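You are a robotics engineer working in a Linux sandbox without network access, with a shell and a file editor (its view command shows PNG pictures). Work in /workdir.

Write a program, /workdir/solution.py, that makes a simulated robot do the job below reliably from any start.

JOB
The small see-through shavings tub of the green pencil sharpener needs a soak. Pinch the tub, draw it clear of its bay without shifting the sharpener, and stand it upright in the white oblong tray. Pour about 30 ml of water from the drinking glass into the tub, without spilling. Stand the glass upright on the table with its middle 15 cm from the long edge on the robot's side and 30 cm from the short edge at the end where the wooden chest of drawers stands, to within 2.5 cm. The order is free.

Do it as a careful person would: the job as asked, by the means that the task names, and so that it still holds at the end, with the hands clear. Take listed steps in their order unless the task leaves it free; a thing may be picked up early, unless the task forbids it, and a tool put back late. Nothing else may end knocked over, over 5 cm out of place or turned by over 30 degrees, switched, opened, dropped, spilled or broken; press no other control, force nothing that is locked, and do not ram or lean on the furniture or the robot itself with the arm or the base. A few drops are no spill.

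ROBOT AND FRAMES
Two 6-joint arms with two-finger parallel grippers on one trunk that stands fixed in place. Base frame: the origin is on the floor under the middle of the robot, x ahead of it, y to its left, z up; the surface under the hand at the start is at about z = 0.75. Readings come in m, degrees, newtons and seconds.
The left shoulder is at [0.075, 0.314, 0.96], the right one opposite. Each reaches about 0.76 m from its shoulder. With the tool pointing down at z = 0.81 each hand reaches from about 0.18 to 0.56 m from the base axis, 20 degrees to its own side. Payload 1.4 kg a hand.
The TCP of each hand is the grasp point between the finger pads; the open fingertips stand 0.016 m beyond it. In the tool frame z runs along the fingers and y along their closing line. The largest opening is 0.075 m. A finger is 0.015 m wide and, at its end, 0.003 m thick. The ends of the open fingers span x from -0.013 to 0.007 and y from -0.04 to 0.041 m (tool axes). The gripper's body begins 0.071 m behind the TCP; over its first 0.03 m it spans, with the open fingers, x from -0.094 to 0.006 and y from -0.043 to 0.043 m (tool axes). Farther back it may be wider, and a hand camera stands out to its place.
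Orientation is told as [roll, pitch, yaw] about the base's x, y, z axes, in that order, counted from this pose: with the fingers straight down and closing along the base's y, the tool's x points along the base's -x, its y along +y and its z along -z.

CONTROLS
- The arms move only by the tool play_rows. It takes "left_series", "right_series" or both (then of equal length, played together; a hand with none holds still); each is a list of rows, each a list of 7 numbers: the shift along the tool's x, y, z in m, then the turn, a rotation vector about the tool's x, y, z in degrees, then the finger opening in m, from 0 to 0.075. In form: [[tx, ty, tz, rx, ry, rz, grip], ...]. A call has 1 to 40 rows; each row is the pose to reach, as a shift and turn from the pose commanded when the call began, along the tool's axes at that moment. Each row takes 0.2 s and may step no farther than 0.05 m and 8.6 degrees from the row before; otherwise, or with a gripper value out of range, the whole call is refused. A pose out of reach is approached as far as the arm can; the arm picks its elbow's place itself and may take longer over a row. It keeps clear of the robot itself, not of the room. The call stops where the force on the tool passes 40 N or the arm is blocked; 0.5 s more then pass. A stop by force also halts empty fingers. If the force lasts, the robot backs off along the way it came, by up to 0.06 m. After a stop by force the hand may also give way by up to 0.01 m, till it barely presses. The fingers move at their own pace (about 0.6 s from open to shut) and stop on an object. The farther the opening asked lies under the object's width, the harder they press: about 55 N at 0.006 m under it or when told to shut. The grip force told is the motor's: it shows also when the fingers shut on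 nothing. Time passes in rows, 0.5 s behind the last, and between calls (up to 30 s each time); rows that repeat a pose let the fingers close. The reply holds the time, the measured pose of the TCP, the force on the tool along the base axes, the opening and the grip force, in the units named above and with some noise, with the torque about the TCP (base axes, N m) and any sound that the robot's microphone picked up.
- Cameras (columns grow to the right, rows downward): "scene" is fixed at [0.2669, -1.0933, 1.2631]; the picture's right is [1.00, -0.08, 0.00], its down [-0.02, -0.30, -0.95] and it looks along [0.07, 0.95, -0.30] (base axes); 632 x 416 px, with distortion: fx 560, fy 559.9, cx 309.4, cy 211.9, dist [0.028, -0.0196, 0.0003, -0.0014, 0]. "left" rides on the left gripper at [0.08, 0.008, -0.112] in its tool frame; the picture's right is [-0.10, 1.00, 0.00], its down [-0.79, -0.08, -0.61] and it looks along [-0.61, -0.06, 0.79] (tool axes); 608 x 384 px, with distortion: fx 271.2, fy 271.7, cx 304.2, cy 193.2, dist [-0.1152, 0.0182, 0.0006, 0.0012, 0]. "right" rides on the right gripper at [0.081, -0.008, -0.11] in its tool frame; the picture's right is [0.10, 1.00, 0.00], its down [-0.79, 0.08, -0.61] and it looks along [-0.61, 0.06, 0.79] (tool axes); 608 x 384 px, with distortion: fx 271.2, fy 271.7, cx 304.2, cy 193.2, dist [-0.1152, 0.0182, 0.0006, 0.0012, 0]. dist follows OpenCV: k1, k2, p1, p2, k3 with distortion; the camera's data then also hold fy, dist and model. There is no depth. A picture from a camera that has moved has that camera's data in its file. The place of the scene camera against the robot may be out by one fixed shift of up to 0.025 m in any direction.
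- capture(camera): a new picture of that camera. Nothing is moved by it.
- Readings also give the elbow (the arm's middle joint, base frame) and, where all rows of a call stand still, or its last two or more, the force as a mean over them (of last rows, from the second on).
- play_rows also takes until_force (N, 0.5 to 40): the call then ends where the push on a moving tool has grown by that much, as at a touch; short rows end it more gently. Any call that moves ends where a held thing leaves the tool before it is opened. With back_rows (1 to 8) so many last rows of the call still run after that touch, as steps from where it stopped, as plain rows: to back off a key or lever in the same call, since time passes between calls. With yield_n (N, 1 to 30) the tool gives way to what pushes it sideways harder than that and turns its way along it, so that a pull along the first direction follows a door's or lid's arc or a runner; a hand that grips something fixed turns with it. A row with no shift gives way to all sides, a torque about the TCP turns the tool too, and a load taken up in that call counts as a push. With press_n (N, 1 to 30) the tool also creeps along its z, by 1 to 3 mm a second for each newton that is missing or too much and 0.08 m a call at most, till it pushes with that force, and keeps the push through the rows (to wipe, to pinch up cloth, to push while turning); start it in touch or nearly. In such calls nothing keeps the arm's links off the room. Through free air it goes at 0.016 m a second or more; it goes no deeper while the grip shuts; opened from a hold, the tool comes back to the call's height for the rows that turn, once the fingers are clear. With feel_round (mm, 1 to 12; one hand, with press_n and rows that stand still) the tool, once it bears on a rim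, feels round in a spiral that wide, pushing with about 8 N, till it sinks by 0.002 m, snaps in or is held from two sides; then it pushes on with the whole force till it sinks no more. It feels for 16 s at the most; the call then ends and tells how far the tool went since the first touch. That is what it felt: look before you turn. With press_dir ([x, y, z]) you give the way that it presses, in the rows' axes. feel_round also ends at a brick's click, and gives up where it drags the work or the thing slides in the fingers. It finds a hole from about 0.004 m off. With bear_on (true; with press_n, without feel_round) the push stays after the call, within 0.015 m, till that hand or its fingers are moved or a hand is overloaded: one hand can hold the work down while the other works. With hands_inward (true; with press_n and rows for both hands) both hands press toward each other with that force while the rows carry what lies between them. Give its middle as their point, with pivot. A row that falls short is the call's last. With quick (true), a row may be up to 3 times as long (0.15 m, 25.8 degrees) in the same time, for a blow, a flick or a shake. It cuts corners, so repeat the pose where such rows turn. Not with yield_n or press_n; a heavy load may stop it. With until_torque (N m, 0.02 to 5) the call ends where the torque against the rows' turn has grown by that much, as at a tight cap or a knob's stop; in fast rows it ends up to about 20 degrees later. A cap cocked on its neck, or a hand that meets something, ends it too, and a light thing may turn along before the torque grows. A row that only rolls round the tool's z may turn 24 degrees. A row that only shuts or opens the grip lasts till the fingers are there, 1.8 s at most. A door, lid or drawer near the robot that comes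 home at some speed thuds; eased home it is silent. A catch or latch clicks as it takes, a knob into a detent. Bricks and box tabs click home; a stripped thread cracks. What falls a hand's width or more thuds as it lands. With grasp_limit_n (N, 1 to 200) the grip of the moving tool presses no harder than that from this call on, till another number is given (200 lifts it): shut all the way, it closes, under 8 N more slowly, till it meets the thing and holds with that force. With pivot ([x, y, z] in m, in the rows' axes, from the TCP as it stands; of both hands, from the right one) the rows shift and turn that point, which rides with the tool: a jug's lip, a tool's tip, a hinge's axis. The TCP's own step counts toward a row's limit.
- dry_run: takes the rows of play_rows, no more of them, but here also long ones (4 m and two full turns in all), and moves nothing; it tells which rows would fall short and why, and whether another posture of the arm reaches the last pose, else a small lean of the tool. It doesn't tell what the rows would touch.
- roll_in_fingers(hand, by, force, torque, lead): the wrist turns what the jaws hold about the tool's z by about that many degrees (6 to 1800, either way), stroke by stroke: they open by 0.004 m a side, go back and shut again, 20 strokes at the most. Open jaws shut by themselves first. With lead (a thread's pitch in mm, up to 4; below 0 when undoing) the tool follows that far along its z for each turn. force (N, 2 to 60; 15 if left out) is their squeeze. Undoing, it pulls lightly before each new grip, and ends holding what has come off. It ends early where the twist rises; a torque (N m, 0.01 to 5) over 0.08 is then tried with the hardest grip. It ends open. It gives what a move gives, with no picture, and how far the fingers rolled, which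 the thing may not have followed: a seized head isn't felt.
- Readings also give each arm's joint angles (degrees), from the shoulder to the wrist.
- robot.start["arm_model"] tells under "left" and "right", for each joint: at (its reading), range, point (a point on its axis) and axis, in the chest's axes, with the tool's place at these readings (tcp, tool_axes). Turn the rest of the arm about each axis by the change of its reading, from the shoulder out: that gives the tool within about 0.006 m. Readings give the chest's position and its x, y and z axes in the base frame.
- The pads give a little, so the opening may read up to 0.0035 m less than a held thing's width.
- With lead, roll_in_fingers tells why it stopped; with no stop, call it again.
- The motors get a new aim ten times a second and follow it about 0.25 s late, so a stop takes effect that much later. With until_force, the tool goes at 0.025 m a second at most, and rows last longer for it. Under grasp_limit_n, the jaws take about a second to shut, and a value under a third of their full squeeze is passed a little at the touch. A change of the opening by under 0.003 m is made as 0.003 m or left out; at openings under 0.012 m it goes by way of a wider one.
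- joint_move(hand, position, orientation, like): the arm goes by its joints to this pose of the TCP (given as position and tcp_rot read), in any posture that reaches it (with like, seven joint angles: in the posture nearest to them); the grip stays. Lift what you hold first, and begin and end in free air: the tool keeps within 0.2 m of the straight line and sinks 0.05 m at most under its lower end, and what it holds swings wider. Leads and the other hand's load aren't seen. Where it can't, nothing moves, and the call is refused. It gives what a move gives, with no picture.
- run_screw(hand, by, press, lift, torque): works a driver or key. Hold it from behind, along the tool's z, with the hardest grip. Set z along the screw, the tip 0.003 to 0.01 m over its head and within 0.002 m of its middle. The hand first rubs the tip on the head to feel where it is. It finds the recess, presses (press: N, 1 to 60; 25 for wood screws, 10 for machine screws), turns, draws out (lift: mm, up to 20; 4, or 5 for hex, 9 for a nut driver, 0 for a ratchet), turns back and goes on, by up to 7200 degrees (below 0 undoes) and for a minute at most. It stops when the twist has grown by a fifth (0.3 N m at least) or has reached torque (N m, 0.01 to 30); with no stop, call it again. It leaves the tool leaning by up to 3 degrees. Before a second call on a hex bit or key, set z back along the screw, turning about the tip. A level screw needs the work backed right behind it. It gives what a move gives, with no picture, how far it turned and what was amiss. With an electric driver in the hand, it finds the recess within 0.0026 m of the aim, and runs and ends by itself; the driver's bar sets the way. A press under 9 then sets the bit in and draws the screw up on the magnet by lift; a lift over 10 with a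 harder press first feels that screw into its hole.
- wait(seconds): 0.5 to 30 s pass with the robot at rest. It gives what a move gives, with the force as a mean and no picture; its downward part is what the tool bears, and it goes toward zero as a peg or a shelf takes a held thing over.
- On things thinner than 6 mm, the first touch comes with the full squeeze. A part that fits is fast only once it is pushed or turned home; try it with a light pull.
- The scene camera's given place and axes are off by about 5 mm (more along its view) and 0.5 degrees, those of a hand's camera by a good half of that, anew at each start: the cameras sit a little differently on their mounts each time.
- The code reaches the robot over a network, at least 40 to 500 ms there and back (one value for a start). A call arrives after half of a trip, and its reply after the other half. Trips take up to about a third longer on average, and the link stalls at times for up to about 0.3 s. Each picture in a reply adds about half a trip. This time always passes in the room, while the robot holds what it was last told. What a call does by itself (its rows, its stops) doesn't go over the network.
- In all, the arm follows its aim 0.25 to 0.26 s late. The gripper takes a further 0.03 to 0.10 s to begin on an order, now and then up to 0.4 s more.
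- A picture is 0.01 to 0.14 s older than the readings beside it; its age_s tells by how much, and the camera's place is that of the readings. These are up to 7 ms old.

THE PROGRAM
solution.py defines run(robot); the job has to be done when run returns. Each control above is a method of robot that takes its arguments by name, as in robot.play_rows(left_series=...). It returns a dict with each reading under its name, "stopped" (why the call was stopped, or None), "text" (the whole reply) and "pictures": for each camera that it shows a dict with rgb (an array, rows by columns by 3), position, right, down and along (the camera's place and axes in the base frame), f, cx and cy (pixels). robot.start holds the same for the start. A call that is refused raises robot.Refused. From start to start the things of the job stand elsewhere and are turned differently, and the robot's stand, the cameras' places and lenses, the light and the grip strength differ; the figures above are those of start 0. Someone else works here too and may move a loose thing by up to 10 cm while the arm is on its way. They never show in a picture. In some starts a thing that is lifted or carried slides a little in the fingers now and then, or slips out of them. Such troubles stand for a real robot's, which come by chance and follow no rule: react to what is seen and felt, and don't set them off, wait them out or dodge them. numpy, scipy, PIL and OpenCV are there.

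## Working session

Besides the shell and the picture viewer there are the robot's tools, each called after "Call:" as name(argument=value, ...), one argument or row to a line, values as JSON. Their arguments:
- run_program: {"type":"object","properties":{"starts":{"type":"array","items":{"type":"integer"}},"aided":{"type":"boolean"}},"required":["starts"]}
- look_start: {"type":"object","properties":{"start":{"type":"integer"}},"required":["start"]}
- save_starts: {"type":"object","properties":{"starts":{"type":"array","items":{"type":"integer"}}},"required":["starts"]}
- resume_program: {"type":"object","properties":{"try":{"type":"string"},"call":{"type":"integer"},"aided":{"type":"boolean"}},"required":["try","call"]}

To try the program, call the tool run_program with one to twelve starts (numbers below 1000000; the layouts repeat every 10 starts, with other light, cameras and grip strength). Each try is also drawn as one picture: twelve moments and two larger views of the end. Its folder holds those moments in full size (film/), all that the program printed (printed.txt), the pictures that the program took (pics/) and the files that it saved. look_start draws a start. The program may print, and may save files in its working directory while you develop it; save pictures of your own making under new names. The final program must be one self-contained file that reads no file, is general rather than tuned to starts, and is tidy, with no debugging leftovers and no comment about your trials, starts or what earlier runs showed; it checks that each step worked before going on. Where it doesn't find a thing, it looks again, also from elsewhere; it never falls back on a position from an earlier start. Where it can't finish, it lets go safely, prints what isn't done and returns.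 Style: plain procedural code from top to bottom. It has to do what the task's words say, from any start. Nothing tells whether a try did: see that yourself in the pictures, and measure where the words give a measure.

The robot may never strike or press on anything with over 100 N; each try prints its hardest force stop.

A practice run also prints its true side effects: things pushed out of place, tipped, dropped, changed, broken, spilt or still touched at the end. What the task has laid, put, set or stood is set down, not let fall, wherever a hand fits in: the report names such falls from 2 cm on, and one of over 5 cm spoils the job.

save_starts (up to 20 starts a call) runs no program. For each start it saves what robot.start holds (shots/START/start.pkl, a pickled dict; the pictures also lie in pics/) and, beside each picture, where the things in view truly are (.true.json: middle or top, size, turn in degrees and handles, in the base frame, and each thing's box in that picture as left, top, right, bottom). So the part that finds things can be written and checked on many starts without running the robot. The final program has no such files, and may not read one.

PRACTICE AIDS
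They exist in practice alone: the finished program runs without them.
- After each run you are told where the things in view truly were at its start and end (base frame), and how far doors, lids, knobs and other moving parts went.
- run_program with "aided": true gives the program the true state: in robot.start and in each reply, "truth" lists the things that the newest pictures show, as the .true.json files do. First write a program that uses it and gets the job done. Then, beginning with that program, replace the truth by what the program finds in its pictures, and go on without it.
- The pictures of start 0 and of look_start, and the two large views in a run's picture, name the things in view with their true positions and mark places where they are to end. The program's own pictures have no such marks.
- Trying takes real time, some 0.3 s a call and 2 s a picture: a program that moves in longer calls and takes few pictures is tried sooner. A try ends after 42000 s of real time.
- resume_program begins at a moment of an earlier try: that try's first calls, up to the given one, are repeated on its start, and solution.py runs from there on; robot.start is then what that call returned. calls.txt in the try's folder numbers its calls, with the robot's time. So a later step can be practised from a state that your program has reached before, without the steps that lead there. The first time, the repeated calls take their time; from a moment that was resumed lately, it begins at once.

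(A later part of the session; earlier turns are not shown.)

Call:
run_program(
  starts=[140,141,142,143,144,145,146,147,148,149],
  aided=true,
)

```text
start 140: the program ran to its end; ended at 195 s after 74 calls; force stops 0; side effects: none; picture: runs/027_start140/film.png
truly, at the start (base frame, m): shavings tub middle [0.46, 0.256, 0.77], turned -5.0 degrees; palette top [0.366, 0.006, 0.754], turned 1.0 degrees; brush water glass middle [0.456, -0.266, 0.793], turned -18.0 degrees; front table edge top [0.4, -0.3, 0.75], turned -90.0 degrees; palette tray middle [0.366, 0.006, 0.758], turned 1.0 degrees
truly, at the end (base frame, m): shavings tub middle [0.366, -0.002, 0.774], turned 1.0 degrees; palette top [0.366, 0.006, 0.754], turned 1.0 degrees; brush water glass middle [0.425, 0.16, 0.793], turned -40.0 degrees; front table edge top [0.4, -0.3, 0.75], turned -90.0 degrees
truly, parts that move: wire clip turns from 0 (shut) to 48 (open) degrees: 0.3 at the start, 0.3 to 0.3 on the way, 0.3 at the end
Done: 29 ml are in the tub.

start 141: the program ran to its end; ended at 205 s after 76 calls; force stops 0; side effects: none; picture: runs/027_start141/film.png
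truly, at the start (base frame, m): shavings tub middle [0.512, 0.259, 0.77], turned 44.0 degrees; palette top [0.452, -0.111, 0.754], turned -34.0 degrees; brush water glass middle [0.491, -0.364, 0.793], turned -54.0 degrees; front table edge top [0.45, -0.35, 0.75], turned -90.0 degrees; palette tray middle [0.452, -0.111, 0.758], turned -34.0 degrees
truly, at the end (base frame, m): shavings tub middle [0.449, -0.111, 0.774], turned 56.0 degrees; palette top [0.452, -0.111, 0.754], turned -34.0 degrees; brush water glass middle [0.476, 0.11, 0.793], turned -68.0 degrees; front table edge top [0.45, -0.35, 0.75], turned -90.0 degrees
truly, parts that move: wire clip turns from 0 (shut) to 48 (open) degrees: 0.3 at the start, 0.3 to 0.3 on the way, 0.3 at the end
Done: 27 ml are in the tub.

start 142: the program ran to its end; ended at 302 s after 113 calls; force stops 0; side effects: spilled 4 ml or g; something was spilt; picture: runs/027_start142/film.png
truly, at the start (base frame, m): shavings tub middle [0.339, 0.271, 0.77], turned -41.0 degrees; palette top [0.28, 0.03, 0.754], turned -90.0 degrees; brush water glass middle [0.2, -0.134, 0.793], turned 42.0 degrees; front table edge top [0.25, -0.25, 0.75], turned -90.0 degrees; electric pencil sharpener middle [0.47, 0.3, 0.816], turned -90.0 degrees; marker middle [0.523, -0.221, 0.759], turned -82.0 degrees; palette tray middle [0.28, 0.03, 0.758], turned -90.0 degrees; drawing middle [0.55, -0.25, 0.754], its own corners [[0.445, -0.101, 0.754], [0.445, -0.398, 0.754], [0.655, -0.399, 0.754], [0.655, -0.102, 0.754]], 100% lying open; electric pencil sharpener cord middle [0.551, 0.355, 0.791]; clipboard middle [0.553, -0.249, 0.756], turned -90.0 degrees; wire clip middle [0.554, -0.398, 0.757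], turned to 0.3 degrees (shut 0.0, open 48.0); flowered tablecloth middle [0.591, -0.245, 0.75], its own corners [[0.388, 0.157, 0.751], [0.388, -0.642, 0.751], [0.798, -0.644, 0.751], [0.798, 0.155, 0.751]], 100% lying open; marker cap middle [0.492, -0.532, 0.757], turned -141.0 degrees; 2B drawing pencil middle [0.516, 0.066, 0.754], turned -105.0 degrees; electric pencil sharpener plug middle [0.599, 0.38, 0.771], turned -90.0 degrees; HB drawing pencil middle [0.514, 0.039, 0.754], turned -103.0 degrees
truly, at the end (base frame, m): shavings tub middle [0.281, 0.04, 0.774], turned -180.0 degrees; brush water glass middle [0.278, 0.212, 0.793], turned -113.0 degrees; front table edge top [0.25, -0.25, 0.75], turned -90.0 degrees; marker cap middle [0.492, -0.532, 0.757], turned -141.0 degrees; electric pencil sharpener middle [0.47, 0.3, 0.816], turned -90.0 degrees; felt pen cap middle [0.421, -0.698, 0.76], turned 89.0 degrees; felt pen cap middle [0.44, -0.701, 0.76], turned 91.0 degrees; felt pen cap middle [0.462, -0.7, 0.76], turned 89.0 degrees; electric pencil sharpener cord middle [0.551, 0.355, 0.791]; felt pen cap middle [0.483, -0.697, 0.76], turned 90.0 degrees; wire clip middle [0.554, -0.398, 0.757], turned to 0.3 degrees (shut 0.0, open 48.0); felt pen middle [0.419, -0.755, 0.76], turned 89.0 degrees; felt pen cap middle [0.503, -0.696, 0.76], turned 91.0 degrees; felt pen middle [0.441, -0.759, 0.76], turned 91.0 degrees; felt pen cap middle [0.525, -0.7, 0.76], turned 90.0 degrees; felt pen middle [0.461, -0.757, 0.76], turned 89.0 degrees
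truly, parts that move: wire clip turns from 0 (shut) to 48 (open) degrees: 0.3 at the start, 0.3 to 0.3 on the way, 0.3 at the end
Trouble: the glass has slid too far down in the fingers.
Trouble in letting go: the left arm was stopped (stopped in row 9 (left hand): the held thing left the tool; the commanded pose is now the measured one).
Done: 30 ml are in the tub.

start 143: the program ran to its end; ended at 198 s after 73 calls; force stops 0; side effects: none; picture: runs/027_start143/film.png
truly, at the start (base frame, m): shavings tub middle [0.371, 0.195, 0.77], turned -64.0 degrees; palette top [0.278, 0.025, 0.754], turned -84.0 degrees; brush water glass middle [0.315, -0.155, 0.793], turned -157.0 degrees; front table edge top [0.3, -0.25, 0.75], turned -90.0 degrees; palette tray middle [0.278, 0.025, 0.758], turned -84.0 degrees; electric pencil sharpener middle [0.52, 0.3, 0.816], turned -90.0 degrees; electric pencil sharpener cord middle [0.601, 0.355, 0.791]; 2B drawing pencil middle [0.566, 0.065, 0.754], turned -105.0 degrees; HB drawing pencil middle [0.564, 0.039, 0.754], turned -103.0 degrees; ruler middle [0.62, 0.118, 0.753], turned 1.0 degrees; marker middle [0.573, -0.221, 0.759], turned -82.0 degrees; electric pencil sharpener plug middle [0.649, 0.38, 0.771], turned -90.0 degrees
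truly, at the end (base frame, m): shavings tub middle [0.28, 0.038, 0.774], turned -174.0 degrees; palette top [0.278, 0.025, 0.754], turned -84.0 degrees; brush water glass middle [0.327, 0.209, 0.793], turned -11.0 degrees; front table edge top [0.3, -0.25, 0.75], turned -90.0 degrees; electric pencil sharpener middle [0.52, 0.3, 0.816], turned -90.0 degrees; felt pen cap middle [0.47, -0.698, 0.76], turned 89.0 degrees; marker cap middle [0.542, -0.532, 0.757], turned -141.0 degrees; felt pen cap middle [0.49, -0.701, 0.76], turned 91.0 degrees; felt pen cap middle [0.512, -0.7, 0.76], turned 89.0 degrees; electric pencil sharpener cord middle [0.601, 0.355, 0.791]; felt pen cap middle [0.532, -0.697, 0.76], turned 90.0 degrees; felt pen middle [0.469, -0.755, 0.76], turned 89.0 degrees; felt pen cap middle [0.553, -0.697, 0.76], turned 91.0 degrees; felt pen middle [0.49, -0.759, 0.76], turned 91.0 degrees; wire clip middle [0.604, -0.398, 0.757], turned to 0.3 degrees (shut 0.0, open 48.0)
truly, parts that move: wire clip turns from 0 (shut) to 48 (open) degrees: 0.3 at the start, 0.3 to 0.3 on the way, 0.3 at the end
Done: 32 ml are in the tub.

start 144: the program ran to its end; ended at 196 s after 71 calls; force stops 0; side effects: none; picture: runs/027_start144/film.png
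truly, at the start (base frame, m): shavings tub middle [0.524, 0.264, 0.77], turned 170.0 degrees; palette top [0.416, -0.072, 0.754], turned 57.0 degrees; brush water glass middle [0.471, -0.346, 0.793], turned -86.0 degrees; front table edge top [0.45, -0.35, 0.75], turned -90.0 degrees; palette tray middle [0.416, -0.072, 0.758], turned 57.0 degrees
truly, at the end (base frame, m): shavings tub middle [0.421, -0.076, 0.774], turned 56.0 degrees; palette top [0.416, -0.072, 0.754], turned 57.0 degrees; brush water glass middle [0.474, 0.113, 0.793], turned -101.0 degrees; front table edge top [0.45, -0.35, 0.75], turned -90.0 degrees
truly, parts that move: wire clip turns from 0 (shut) to 48 (open) degrees: 0.3 at the start, 0.3 to 0.3 on the way, 0.3 at the end
Done: 30 ml are in the tub.

start 145: the program ran to its end; ended at 183 s after 73 calls; force stops 0; side effects: none; picture: runs/027_start145/film.png
truly, at the start (base frame, m): shavings tub middle [0.388, 0.326, 0.77], turned -108.0 degrees; palette top [0.275, 0.076, 0.754], turned 172.0 degrees; brush water glass middle [0.374, -0.233, 0.793], turned 3.0 degrees; front table edge top [0.3, -0.25, 0.75], turned -90.0 degrees; palette tray middle [0.275, 0.076, 0.758], turned 172.0 degrees; electric pencil sharpener middle [0.52, 0.3, 0.816], turned -90.0 degrees; HB drawing pencil middle [0.564, 0.039, 0.754], turned -103.0 degrees; 2B drawing pencil middle [0.566, 0.066, 0.754], turned -105.0 degrees; ruler middle [0.62, 0.118, 0.753], turned 1.0 degrees; marker middle [0.573, -0.221, 0.759], turned -82.0 degrees
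truly, at the end (base frame, m): shavings tub middle [0.278, 0.086, 0.774], turned 172.0 degrees; palette top [0.275, 0.076, 0.754], turned 172.0 degrees; brush water glass middle [0.327, 0.208, 0.793], turned -34.0 degrees; front table edge top [0.3, -0.25, 0.75], turned -90.0 degrees; felt pen cap middle [0.471, -0.698, 0.76], turned 89.0 degrees; marker cap middle [0.542, -0.532, 0.757], turned -141.0 degrees; electric pencil sharpener middle [0.52, 0.3, 0.816], turned -90.0 degrees; felt pen cap middle [0.49, -0.701, 0.76], turned 91.0 degrees; felt pen cap middle [0.512, -0.7, 0.76], turned 89.0 degrees; felt pen middle [0.469, -0.755, 0.76], turned 89.0 degrees; felt pen cap middle [0.533, -0.697, 0.76], turned 90.0 degrees; felt pen middle [0.491, -0.759, 0.76], turned 91.0 degrees; felt pen cap middle [0.553, -0.696, 0.76], turned 91.0 degrees; wire clip middle [0.604, -0.398, 0.757], turned to 0.3 degrees (shut 0.0, open 48.0)
truly, parts that move: wire clip turns from 0 (shut) to 48 (open) degrees: 0.3 at the start, 0.3 to 0.3 on the way, 0.3 at the end
Done: 31 ml are in the tub.

start 146: the program ran to its end; ended at 176 s after 73 calls; force stops 0; side effects: none; picture: runs/027_start146/film.png
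truly, at the start (base frame, m): shavings tub middle [0.477, 0.237, 0.77], turned -129.0 degrees; palette top [0.406, -0.127, 0.754], turned -79.0 degrees; brush water glass middle [0.43, -0.313, 0.793], turned 32.0 degrees; front table edge top [0.4, -0.4, 0.75], turned -90.0 degrees; palette tray middle [0.406, -0.127, 0.758], turned -79.0 degrees; HB drawing pencil middle [0.664, -0.111, 0.754], turned -103.0 degrees; 2B drawing pencil middle [0.666, -0.085, 0.754], turned -105.0 degrees
truly, at the end (base frame, m): shavings tub middle [0.407, -0.112, 0.774], turned -169.0 degrees; palette top [0.406, -0.127, 0.754], turned -79.0 degrees; brush water glass middle [0.426, 0.061, 0.793], turned 28.0 degrees; front table edge top [0.4, -0.4, 0.75], turned -90.0 degrees
truly, parts that move: wire clip turns from 0 (shut) to 48 (open) degrees: 0.3 at the start, 0.3 to 0.3 on the way, 0.3 at the end
Done: 34 ml are in the tub.

start 147: the program ran to its end; ended at 198 s after 74 calls; force stops 0; side effects: none; picture: runs/027_start147/film.png
truly, at the start (base frame, m): shavings tub middle [0.515, 0.395, 0.77], turned -108.0 degrees; palette top [0.33, -0.026, 0.754], turned -54.0 degrees; brush water glass middle [0.276, -0.24, 0.793], turned -68.0 degrees; front table edge top [0.35, -0.3, 0.75], turned -90.0 degrees; palette tray middle [0.33, -0.026, 0.758], turned -54.0 degrees; HB drawing pencil middle [0.614, -0.011, 0.754], turned -103.0 degrees; 2B drawing pencil middle [0.616, 0.016, 0.754], turned -105.0 degrees; electric pencil sharpener middle [0.57, 0.25, 0.816], turned -90.0 degrees
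truly, at the end (base frame, m): shavings tub middle [0.329, -0.022, 0.774], turned -145.0 degrees; palette top [0.33, -0.026, 0.754], turned -54.0 degrees; brush water glass middle [0.375, 0.16, 0.793], turned -136.0 degrees; front table edge top [0.35, -0.3, 0.75], turned -90.0 degrees; electric pencil sharpener middle [0.57, 0.25, 0.816], turned -90.0 degrees; felt pen cap middle [0.521, -0.748, 0.76], turned 89.0 degrees
truly, parts that move: wire clip turns from 0 (shut) to 48 (open) degrees: 0.3 at the start, 0.3 to 0.3 on the way, 0.3 at the end
Done: 32 ml are in the tub.

start 148: the program ran to its end; ended at 186 s after 75 calls; force stops 0; side effects: none; picture: runs/027_start148/film.png
truly, at the start (base frame, m): shavings tub middle [0.445, 0.233, 0.77], turned -56.0 degrees; palette top [0.428, -0.1, 0.754], turned -9.0 degrees; brush water glass middle [0.443, -0.315, 0.793], turned -119.0 degrees; front table edge top [0.45, -0.35, 0.75], turned -90.0 degrees; palette tray middle [0.428, -0.1, 0.758], turned -9.0 degrees
truly, at the end (base frame, m): shavings tub middle [0.409, -0.097, 0.774], turned -99.0 degrees; palette top [0.428, -0.1, 0.754], turned -9.0 degrees; brush water glass middle [0.475, 0.108, 0.793], turned -150.0 degrees; front table edge top [0.45, -0.35, 0.75], turned -90.0 degrees
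truly, parts that move: wire clip turns from 0 (shut) to 48 (open) degrees: 0.3 at the start, 0.3 to 0.3 on the way, 0.3 at the end
Done: 33 ml are in the tub.

start 149: the program ran to its end; ended at 198 s after 80 calls; force stops 0; side effects: none; picture: runs/027_start149/film.png
truly, at the start (base frame, m): shavings tub middle [0.368, 0.125, 0.77], turned 4.0 degrees; palette top [0.207, -0.161, 0.754], turned 1.0 degrees; brush water glass middle [0.295, -0.316, 0.793], turned -139.0 degrees; front table edge top [0.25, -0.35, 0.75], turned -90.0 degrees; palette tray middle [0.207, -0.161, 0.758], turned 1.0 degrees; electric pencil sharpener middle [0.47, 0.2, 0.816], turned -90.0 degrees; HB drawing pencil middle [0.514, -0.061, 0.754], turned -103.0 degrees; 2B drawing pencil middle [0.516, -0.035, 0.754], turned -105.0 degrees; marker middle [0.523, -0.321, 0.759], turned -82.0 degrees; electric pencil sharpener cord middle [0.551, 0.255, 0.791]; ruler middle [0.57, 0.018, 0.753], turned 1.0 degrees; drawing middle [0.55, -0.35, 0.754], its own corners [[0.445, -0.202, 0.754], [0.445, -0.499, 0.754], [0.655, -0.499, 0.754], [0.655, -0.202, 0.754]], 100% lying open; clipboard middle [0.553, -0.35, 0.756], turned -90.0 degrees; flowered tablecloth middle [0.591, -0.345, 0.75], its own corners [[0.388, 0.057, 0.751], [0.388, -0.742, 0.751], [0.798, -0.745, 0.751], [0.798, 0.055, 0.751]], 100% lying open; electric pencil sharpener plug middle [0.599, 0.28, 0.771], turned -90.0 degrees
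truly, at the end (base frame, m): shavings tub middle [0.23, -0.155, 0.774], turned -150.0 degrees; palette top [0.207, -0.161, 0.754], turned 1.0 degrees; brush water glass middle [0.278, 0.11, 0.793], turned -125.0 degrees; front table edge top [0.25, -0.35, 0.75], turned -90.0 degrees; marker cap middle [0.492, -0.632, 0.757], turned -141.0 degrees; wire clip middle [0.554, -0.498, 0.757], turned to 0.3 degrees (shut 0.0, open 48.0); marker middle [0.523, -0.321, 0.759], turned -82.0 degrees; palette tray middle [0.207, -0.161, 0.758], turned 1.0 degrees; drawing middle [0.55, -0.35, 0.754], its own corners [[0.445, -0.202, 0.754], [0.445, -0.499, 0.754], [0.655, -0.499, 0.754], [0.655, -0.202, 0.754]], 100% lying open; clipboard middle [0.553, -0.35, 0.756], turned -90.0 degrees; electric pencil sharpener middle [0.47, 0.2, 0.816], turned -90.0 degrees; felt pen cap middle [0.42, -0.798, 0.76], turned 89.0 degrees; electric pencil sharpener cord middle [0.551, 0.255, 0.791]; felt pen cap middle [0.44, -0.801, 0.76], turned 91.0 degrees; flowered tablecloth middle [0.591, -0.345, 0.75], its own corners [[0.388, 0.057, 0.751], [0.388, -0.742, 0.751], [0.798, -0.745, 0.751], [0.798, 0.055, 0.751]], 100% lying open; felt pen cap middle [0.462, -0.8, 0.76], turned 89.0 degrees
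truly, parts that move: wire clip turns from 0 (shut) to 48 (open) degrees: 0.3 at the start, 0.3 to 0.3 on the way, 0.3 at the end
Done: 35 ml are in the tub.
```

```bash
cd /workdir; ls runs | tail -15; wc -l src/*.py; cat build.sh
```

```text
026_start124
026_start128
026_start131
026_start134
026_start138
027_start140
027_start141
027_start142
027_start143
027_start144
027_start145
027_start146
027_start147
027_start148
027_start149
  257 src/a_head.py
  215 src/b_locate.py
   71 src/c_fit.py
  152 src/d_things.py
  185 src/e_plan.py
  339 src/f_job.py
 1219 total
#!/bin/bash
cd /workdir
cat src/*.py dev/rec.py > sol.py
if [ "$1" == final ]; then cat src/*.py | grep -v '#DEV' > solution.py
else cat src/*.py $1 dev/rec.py > solution.py; fi
python3 -m py_compile solution.py
```

```bash
cd /workdir; cat src/f_job.py
```

```text
# ---------------------------------------------------------------- looking round

def travel(world, hand, goal):
    world["trim"][hand] = np.zeros(6)
    move(world, hand, *route(world, hand, tool_pose(world, hand), goal), pace=0.6 if world["held"] else 1.0)


def park(world, hand):
    travel(world, hand, hand_pose(0.24, 0.49 * SIDE[hand], 0.99, 40 * SIDE[hand], 10))


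def survey(world, attempt):
    """Looks the table over with both hands, from other places at each attempt."""
    views, change = [], (0, 1, -1)[attempt % 3]
    for hand in SIDE:
        park(world, hand)
    for hand, side in SIDE.items():
        shots, world["opening"][hand] = [], OPEN
        for x, y, z, yaw, pitch in ((0.39, 0.27, 0.95, 85, 0), (0.27, 0.22, 0.96, 0, 5), (0.40, 0.34, 0.95, -80, 0),
                                    (0.38, 0.08, 0.94, -100, 0), (0.30, 0.10, 0.96, -20, 15)):
            move(world, hand, hand_pose(x, (y - 0.03 * change) * side, z, (yaw - 10 * change) * side, pitch))
            shots.append(take_picture(world, hand))
        park(world, hand)
        world["camera offset"][hand] = camera_offset([make_view(*shot, np.eye(4)) for shot in shots])
        views += [view_past_gripper(world, *shot) for shot in shots]
    map_table(world, views)
    return views


def find_things(world, views):
    """Finds the glass's goal and all that matters on the table."""
    front_normal, front = table_edge(views, 180, (-0.42, -0.08), (-0.35, 0.6))
    end_normal, end = table_edge(views, 90, (0.25, 0.65), (front - 0.33, front - 0.02))
    world["goal"] = standing(*np.linalg.solve([front_normal, end_normal], [front - FROM_LONG_EDGE, end - FROM_SHORT_EDGE]))
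    things = world["things"]
    things["beam"], things["sharpener"] = find_beam(views), find_sharpener(views)
    note("goal", world["goal"][:2, 3], "sharpener", things["sharpener"]["pose"][:2, 3] - world["goal"][:2, 3] - (0.19, 0.09))  #DEV
    for name in ("tray", "glass", "tub"):
        found = find(views, name, (0.02 - front, -0.55), (0.38 - front, end))
        if not found:
            raise Trouble(f"the {name} is not to be seen")
        things[name] = found


def look_again(world, view, name, search=True):
    """Updates the pose of a standing thing from a close view. Tells whether it is about where it was thought to be."""
    thing = world["things"][name]
    levels = thing["level"] + np.array([0, -0.006, 0.006] if name == "glass" else [0])
    found = max((refit([view], name, thing["pose"], level, STANDING_SPREAD) for level in levels), key=lambda fit: fit["score"])
    note("again", name, found["score"], (difference(found["pose"], thing["pose"]) * MM).round(1), found["level"])  #DEV
    if search and found["score"] < FOUND_AT_A_GLANCE:
        found = find([view], name, thing["pose"][:2, 3] - 0.12, thing["pose"][:2, 3] + 0.12) or found
    if found["score"] < (FOUND if search else STILL_THERE):
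        raise Trouble(f"the {name} is not where it should be")
    change = difference(found["pose"], thing["pose"])
    thing.update(found)
    keep("fit", (name, view["camera"], found, world["camera offset"][view["hand"]]))  #DEV
    return np.linalg.norm(change[:3]) < 0.01 and abs(change[5]) < 12


def check_hold(world, tolerance=0.0):
    """Looks how the held thing lies in the fingers now, and gives the view of what lies around it.

    A shift within the tolerance is mostly put down to the picture.
    """
    held = world["held"]
    name = held["name"]
    view = look(world, held["hand"])
    tool, fits = nudged(view["read"], view["error"]), []
    for drop, twist in ((0, 0), (0, 0), (0.008, 0), (0.016, 0), (0.024, 0), (0.004, -12), (0.004, 12)):
        guess = pose(-drop * UP) @ tool @ pose(turn=(0, twist, 0)) @ held["grip"]
        spread = SLID_SPREAD if fits else HELD_SPREAD
        fits.append(refit([view], name, guess, world["things"][name]["level"], spread, inv(guess) @ tool))
    found = max(fits, key=lambda fit: fit["score"] + 0.035 * (fit is fits[0]))
    note("hold", name, [round(f["score"], 2) for f in fits], (difference(inv(tool) @ found["pose"] @ inv(held["grip"]), np.eye(4)) * MM).round(1), "tilt", round(tilt_of(found["pose"]), 1), "ml", round(water_volume(found["level"], tilt_of(found["pose"])), 1))  #DEV
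    keep("fit", (name, view["camera"], found, world["camera offset"][view["hand"]]))  #DEV
    if found["score"] < FOUND or not pinching(world, held["hand"]):
        raise Trouble(f"the {name} does not lie in the fingers as it should")
    expected = tool @ held["grip"]
    shift = np.linalg.norm((found["pose"] - expected) @ np.append(SIZES[name] * UP / 2, 1))
    held["grip"] = inv(tool) @ nudged(expected, difference(found["pose"], expected) * (1 if shift > tolerance else 0.35))
    held["water"] = water_volume(found["level"])
    blank_out(view["clear"], view["camera"], apply(found["pose"], BODY_POINTS[name]), 3)
    del view["edges"]
    return view


def check_firm_hold(world):
    """The same, and makes sure that the held thing does not hang by the very tips of the fingers."""
    view, name = check_hold(world), world["held"]["name"]
    if inv(world["held"]["grip"])[2, 3] > SIZES[name][2] + 0.004:
        raise Trouble(f"the {name} has slid too far down in the fingers")
    return view


# ---------------------------------------------------------------- handling things

def set_fingers(world, hand, opening, **options):
    world["opening"][hand] = opening
    play(world, hand, [world["aim"][hand]] * 4, **options)


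def pinching(world, hand):
    return 0.0008 < world["reply"][hand + "_grip_width"] < 0.012


def pick_up(world, name, onward):
    """Pinches a thing by its wall and draws it up and clear of whatever is close by."""
    thing = world["things"][name]
    hand, grip, stand = best_grasp(world, name, onward)
    for _ in range(4):
        thing["pose"], world["opening"][hand] = stand, AJAR
        travel(world, hand, stand @ inv(grip) @ BACKED_OFF)
        if look_again(world, look(world, hand), name):
            break
        before, (hand, grip, stand) = hand, best_grasp(world, name, onward)
        if hand != before:
            park(world, before)
    else:
        raise Trouble(f"the {name} does not stay in one place")
    settle(world, hand, thing["pose"] @ inv(grip) @ pose((0, 0, -0.04)))
    move(world, hand, thing["pose"] @ inv(grip), pace=0.3)
    if not look_again(world, look(world, hand), name):
        raise Trouble(f"the {name} has moved")
    tool = thing["pose"] @ inv(grip)
    settle(world, hand, tool)
    set_fingers(world, hand, 0.0, grasp_limit_n=SQUEEZE[name])
    note("width", world["reply"][hand + "_grip_width"])  #DEV
    if not pinching(world, hand):
        raise Trouble(f"the fingers missed the wall of the {name}")
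    water = water_volume(thing["level"]) if name == "glass" else world["poured"]
    world["held"] = {"name": name, "hand": hand, "grip": inv(tool_pose(world, hand)) @ thing["pose"],
                     "weight": EMPTY_WEIGHT[name] + ML_WEIGHT * water}
    points = apply(tool, np.vstack([HAND_POINTS, apply(grip, BODY_POINTS[name])]))
    draws = [np.zeros(3)] + [apply(pose(turn=yaw * UP), (0.025, 0, 0)) for yaw in range(0, 360, 30)]
    draw = max(draws, key=lambda shift: min(0.03, room(world, points + shift + 0.02 * UP, (name, "tray"))))
    move(world, hand, pose(draw / 2 + 0.008 * UP) @ tool, pose(draw + 0.04 * UP) @ tool, pace=0.3)
    check_firm_hold(world)


def carry_over(world, stands):
    """Carries the held thing to just above the best of these poses, and gives that pose."""
    held = world["held"]
    cost, stand = best_stand(world, held["hand"], held["name"], held["grip"], stands)
    if cost == np.inf:
        raise Trouble(f"the place for the {held['name']} is out of reach")
    travel(world, held["hand"], pose(0.03 * UP) @ stand @ inv(held["grip"]))
    return stand


def set_down(world, stand):
    """Lowers the held thing till it stands, lets go and backs off."""
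    held = world["held"]
    hand, tool = held["hand"], stand @ inv(held["grip"])
    try:
        settle(world, hand, pose(0.008 * UP) @ tool)
        move(world, hand, pose(-0.003 * UP) @ tool, pace=0.1)
        held["weight"] = 0.0
        move(world, hand, pose(-0.003 * UP) @ tool, pace=0.1)
    except Trouble as trouble:
        print(f"The {held['name']} came to stand early: {trouble}.")
        tool = tool_pose(world, hand)
    world["things"][held["name"]]["pose"], world["held"] = stand, None
    set_fingers(world, hand, AJAR)
    move(world, hand, tool @ BACKED_OFF, pace=0.4)


def let_go(world):
    """Stands what is held back where it was taken from, and frees the hands."""
    held = world["held"]
    if held and pinching(world, held["hand"]):
        set_down(world, carry_over(world, as_it_stands(held["name"], world["things"][held["name"]]["pose"])))
    elif held:
        x, y, _ = (tool_pose(world, held["hand"]) @ held["grip"])[:3, 3]
        world["things"][held["name"]]["pose"], world["held"] = standing(x, y), None
    for hand in SIDE:
        if world["opening"][hand] < AJAR:
            set_fingers(world, hand, AJAR)
        park(world, hand)


# ---------------------------------------------------------------- the job

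def tub_in_tray(world):
    tub = world["things"].get("tub")
    return bool(tub) and tray_margin(world, tub["pose"]) > -0.004 and tilt_of(tub["pose"]) < 4


def poured_enough(world):
    return world["poured"] > POUR_ML - POUR_SLACK


def glass_at_goal(world):
    glass = world["things"].get("glass")
    return (bool(glass) and not world["held"] and tilt_of(glass["pose"]) < 4
            and np.linalg.norm(difference(glass["pose"], world["goal"])[:2]) < 0.017)


def move_tub(world):
    stands = stands_in_tray(world)
    pick_up(world, "tub", lambda hand, grip: best_stand(world, hand, "tub", grip, stands)[0])
    hand, tray = world["held"]["hand"], world["things"]["tray"]
    for _ in range(4):
        stand = inv(tray["pose"]) @ carry_over(world, stands_in_tray(world))
        if look_again(world, check_hold(world), "tray"):
            break
    else:
        raise Trouble("the tray does not stay in one place")
    set_down(world, tray["pose"] @ stand)
    look_again(world, look(world, hand), "tub", search=False)
    park(world, hand)
    if not tub_in_tray(world):
        raise Trouble("the tub does not stand well in the tray")


def tipped_tool(world, way, tilt):
    return pouring_pose(world, way, tilt) @ inv(world["held"]["grip"])


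def tilt_gently(world, way, tilt):
    """Turns the glass about its lip, a little above where it pours from."""
    hand = world["held"]["hand"]
    tilts = np.linspace(tilt_of(tool_pose(world, hand) @ world["held"]["grip"]), tilt, 5)[1:]
    move(world, hand, *[pose(0.00025 * step * UP) @ tipped_tool(world, way, step) for step in tilts], pace=0.6)


def let_water_calm(world):
    world["reply"] = world["robot"].wait(seconds=2)


def tip_once(world, way, volume, wanted):
    """Tips the glass over the tub and back, as far as its fill and the wanted amount call for."""
    held, ready = world["held"], ready_tilt(volume)
    hand, tilts = held["hand"], tipping(ready, pouring_tilt(volume, wanted))
    try:
        tilt_gently(world, way, ready)
        look_again(world, check_hold(world, tolerance=0.005), "tub", search=False)
        settle(world, hand, tipped_tool(world, way, ready))
        let_water_calm(world)
        note("pour", 0, way, "V", volume, "ready", ready, "steepest", tilts.max(), "now", tilt_of(tool_pose(world, hand) @ held["grip"]), "true", (truth("brush water glass") or {}).get("tilt"))  #DEV
        keep("pour", (volume, tilts, truth("brush water glass"), tilt_of(tool_pose(world, hand) @ held["grip"])))  #DEV
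        world.setdefault("full", volume)
        world["things"]["glass"]["level"] = brentq(lambda level: water_volume(level) - volume + outflow(volume, tilts), 0, GLASS_HEIGHT)
        play(world, hand, [aim_for(world, hand, tipped_tool(world, way, tilt)) for tilt in tilts])
    except Trouble:
        if pinching(world, hand):
            tilt_gently(world, way, 0)
        raise
    held["weight"] -= ML_WEIGHT * wanted


def pour(world):
    """Pours what is still missing in the tub, and checks by how much the water in the glass has sunk."""
    stands = stands_near_goal(world)
    pick_up(world, "glass", lambda hand, grip: (best_way_to_pour(world, hand, grip)[0]
                                                + best_stand(world, hand, "glass", grip, stands)[0]))
    held, volume = world["held"], water_volume(world["things"]["glass"]["level"])
    world["poured"] = world.get("full", volume) - volume
    if poured_enough(world):
        return
    cost, way = best_way_to_pour(world, held["hand"], held["grip"])
    if cost == np.inf:
        raise Trouble("the glass cannot be tipped over the tub")
    travel(world, held["hand"], tipped_tool(world, way, 0))
    let_water_calm(world)
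    look_again(world, check_firm_hold(world), "tub", search=False)
    before = held["water"]
    tip_once(world, way, volume, POUR_ML - world["poured"])
    let_water_calm(world)
    check_hold(world)
    world["poured"] += before - held["water"]
    note("in hand", world["poured"])  #DEV
    if not poured_enough(world):
        raise Trouble("too little water seems to have come out")


def place_glass(world):
    """Stands the glass at its goal, and reads from its level how much has been poured."""
    stands = stands_near_goal(world)
    if not world["held"]:
        pick_up(world, "glass", lambda hand, grip: best_stand(world, hand, "glass", grip, stands)[0])
    hand = world["held"]["hand"]
    stand = carry_over(world, stands)
    check_hold(world)
    set_down(world, stand)
    look_again(world, look(world, hand), "glass")
    world["poured"] = world["full"] - water_volume(world["things"]["glass"]["level"])
    note("poured", world["poured"])  #DEV
    park(world, hand)
    if not poured_enough(world):
        raise Trouble("too little water has come out")
    if not glass_at_goal(world):
        raise Trouble("the glass does not stand at its place yet")


def new_world(robot):
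    world = {"robot": robot, "reply": robot.start, "calibration": np.zeros(42), "held": None, "poured": 0.0, "grasps": [],
             "things": {name: {"pose": pose(place)} for name, place in ON_THE_BEAM.items()},
             "opening": dict.fromkeys(SIDE, OPEN), "camera offset": {}, "aim": {}, "command": {}, "lead": {}, "trim": {}}
    for hand in SIDE:
        take_up_reading(world, hand)
    return world


STEPS = (("standing the tub in the tray", move_tub, tub_in_tray),
         ("pouring the water", pour, poured_enough),
         ("standing the glass at its place", place_glass, glass_at_goal))


def recover(world):
    """Lets go after a trouble. Tells whether the hands are free again."""
    for _ in range(3):
        try:
            let_go(world)
            break
        except (Trouble, world["robot"].Refused) as trouble:
            print(f"Trouble in letting go: {trouble}.")
    return not world["held"]


def run(robot):
    world = new_world(robot)
    for attempt in range(8):
        try:
            find_things(world, survey(world, attempt))
            for _, step, done in STEPS:
                if not done(world):
                    step(world)
            verdict = "Done" if world["poured"] < POUR_ML + 1.5 * POUR_SLACK else "Done but for too much water"
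            print(f"{verdict}: {world['poured']:.0f} ml are in the tub.")
            return
        except (Trouble, robot.Refused) as trouble:
            print(f"Trouble: {trouble}.")
            note("TROUBLE", trouble)  #DEV
        if not recover(world):
            break
    print("Not done:", ", ".join(name for name, _, done in STEPS if not done(world)) or "a last check", end=".\n")
```

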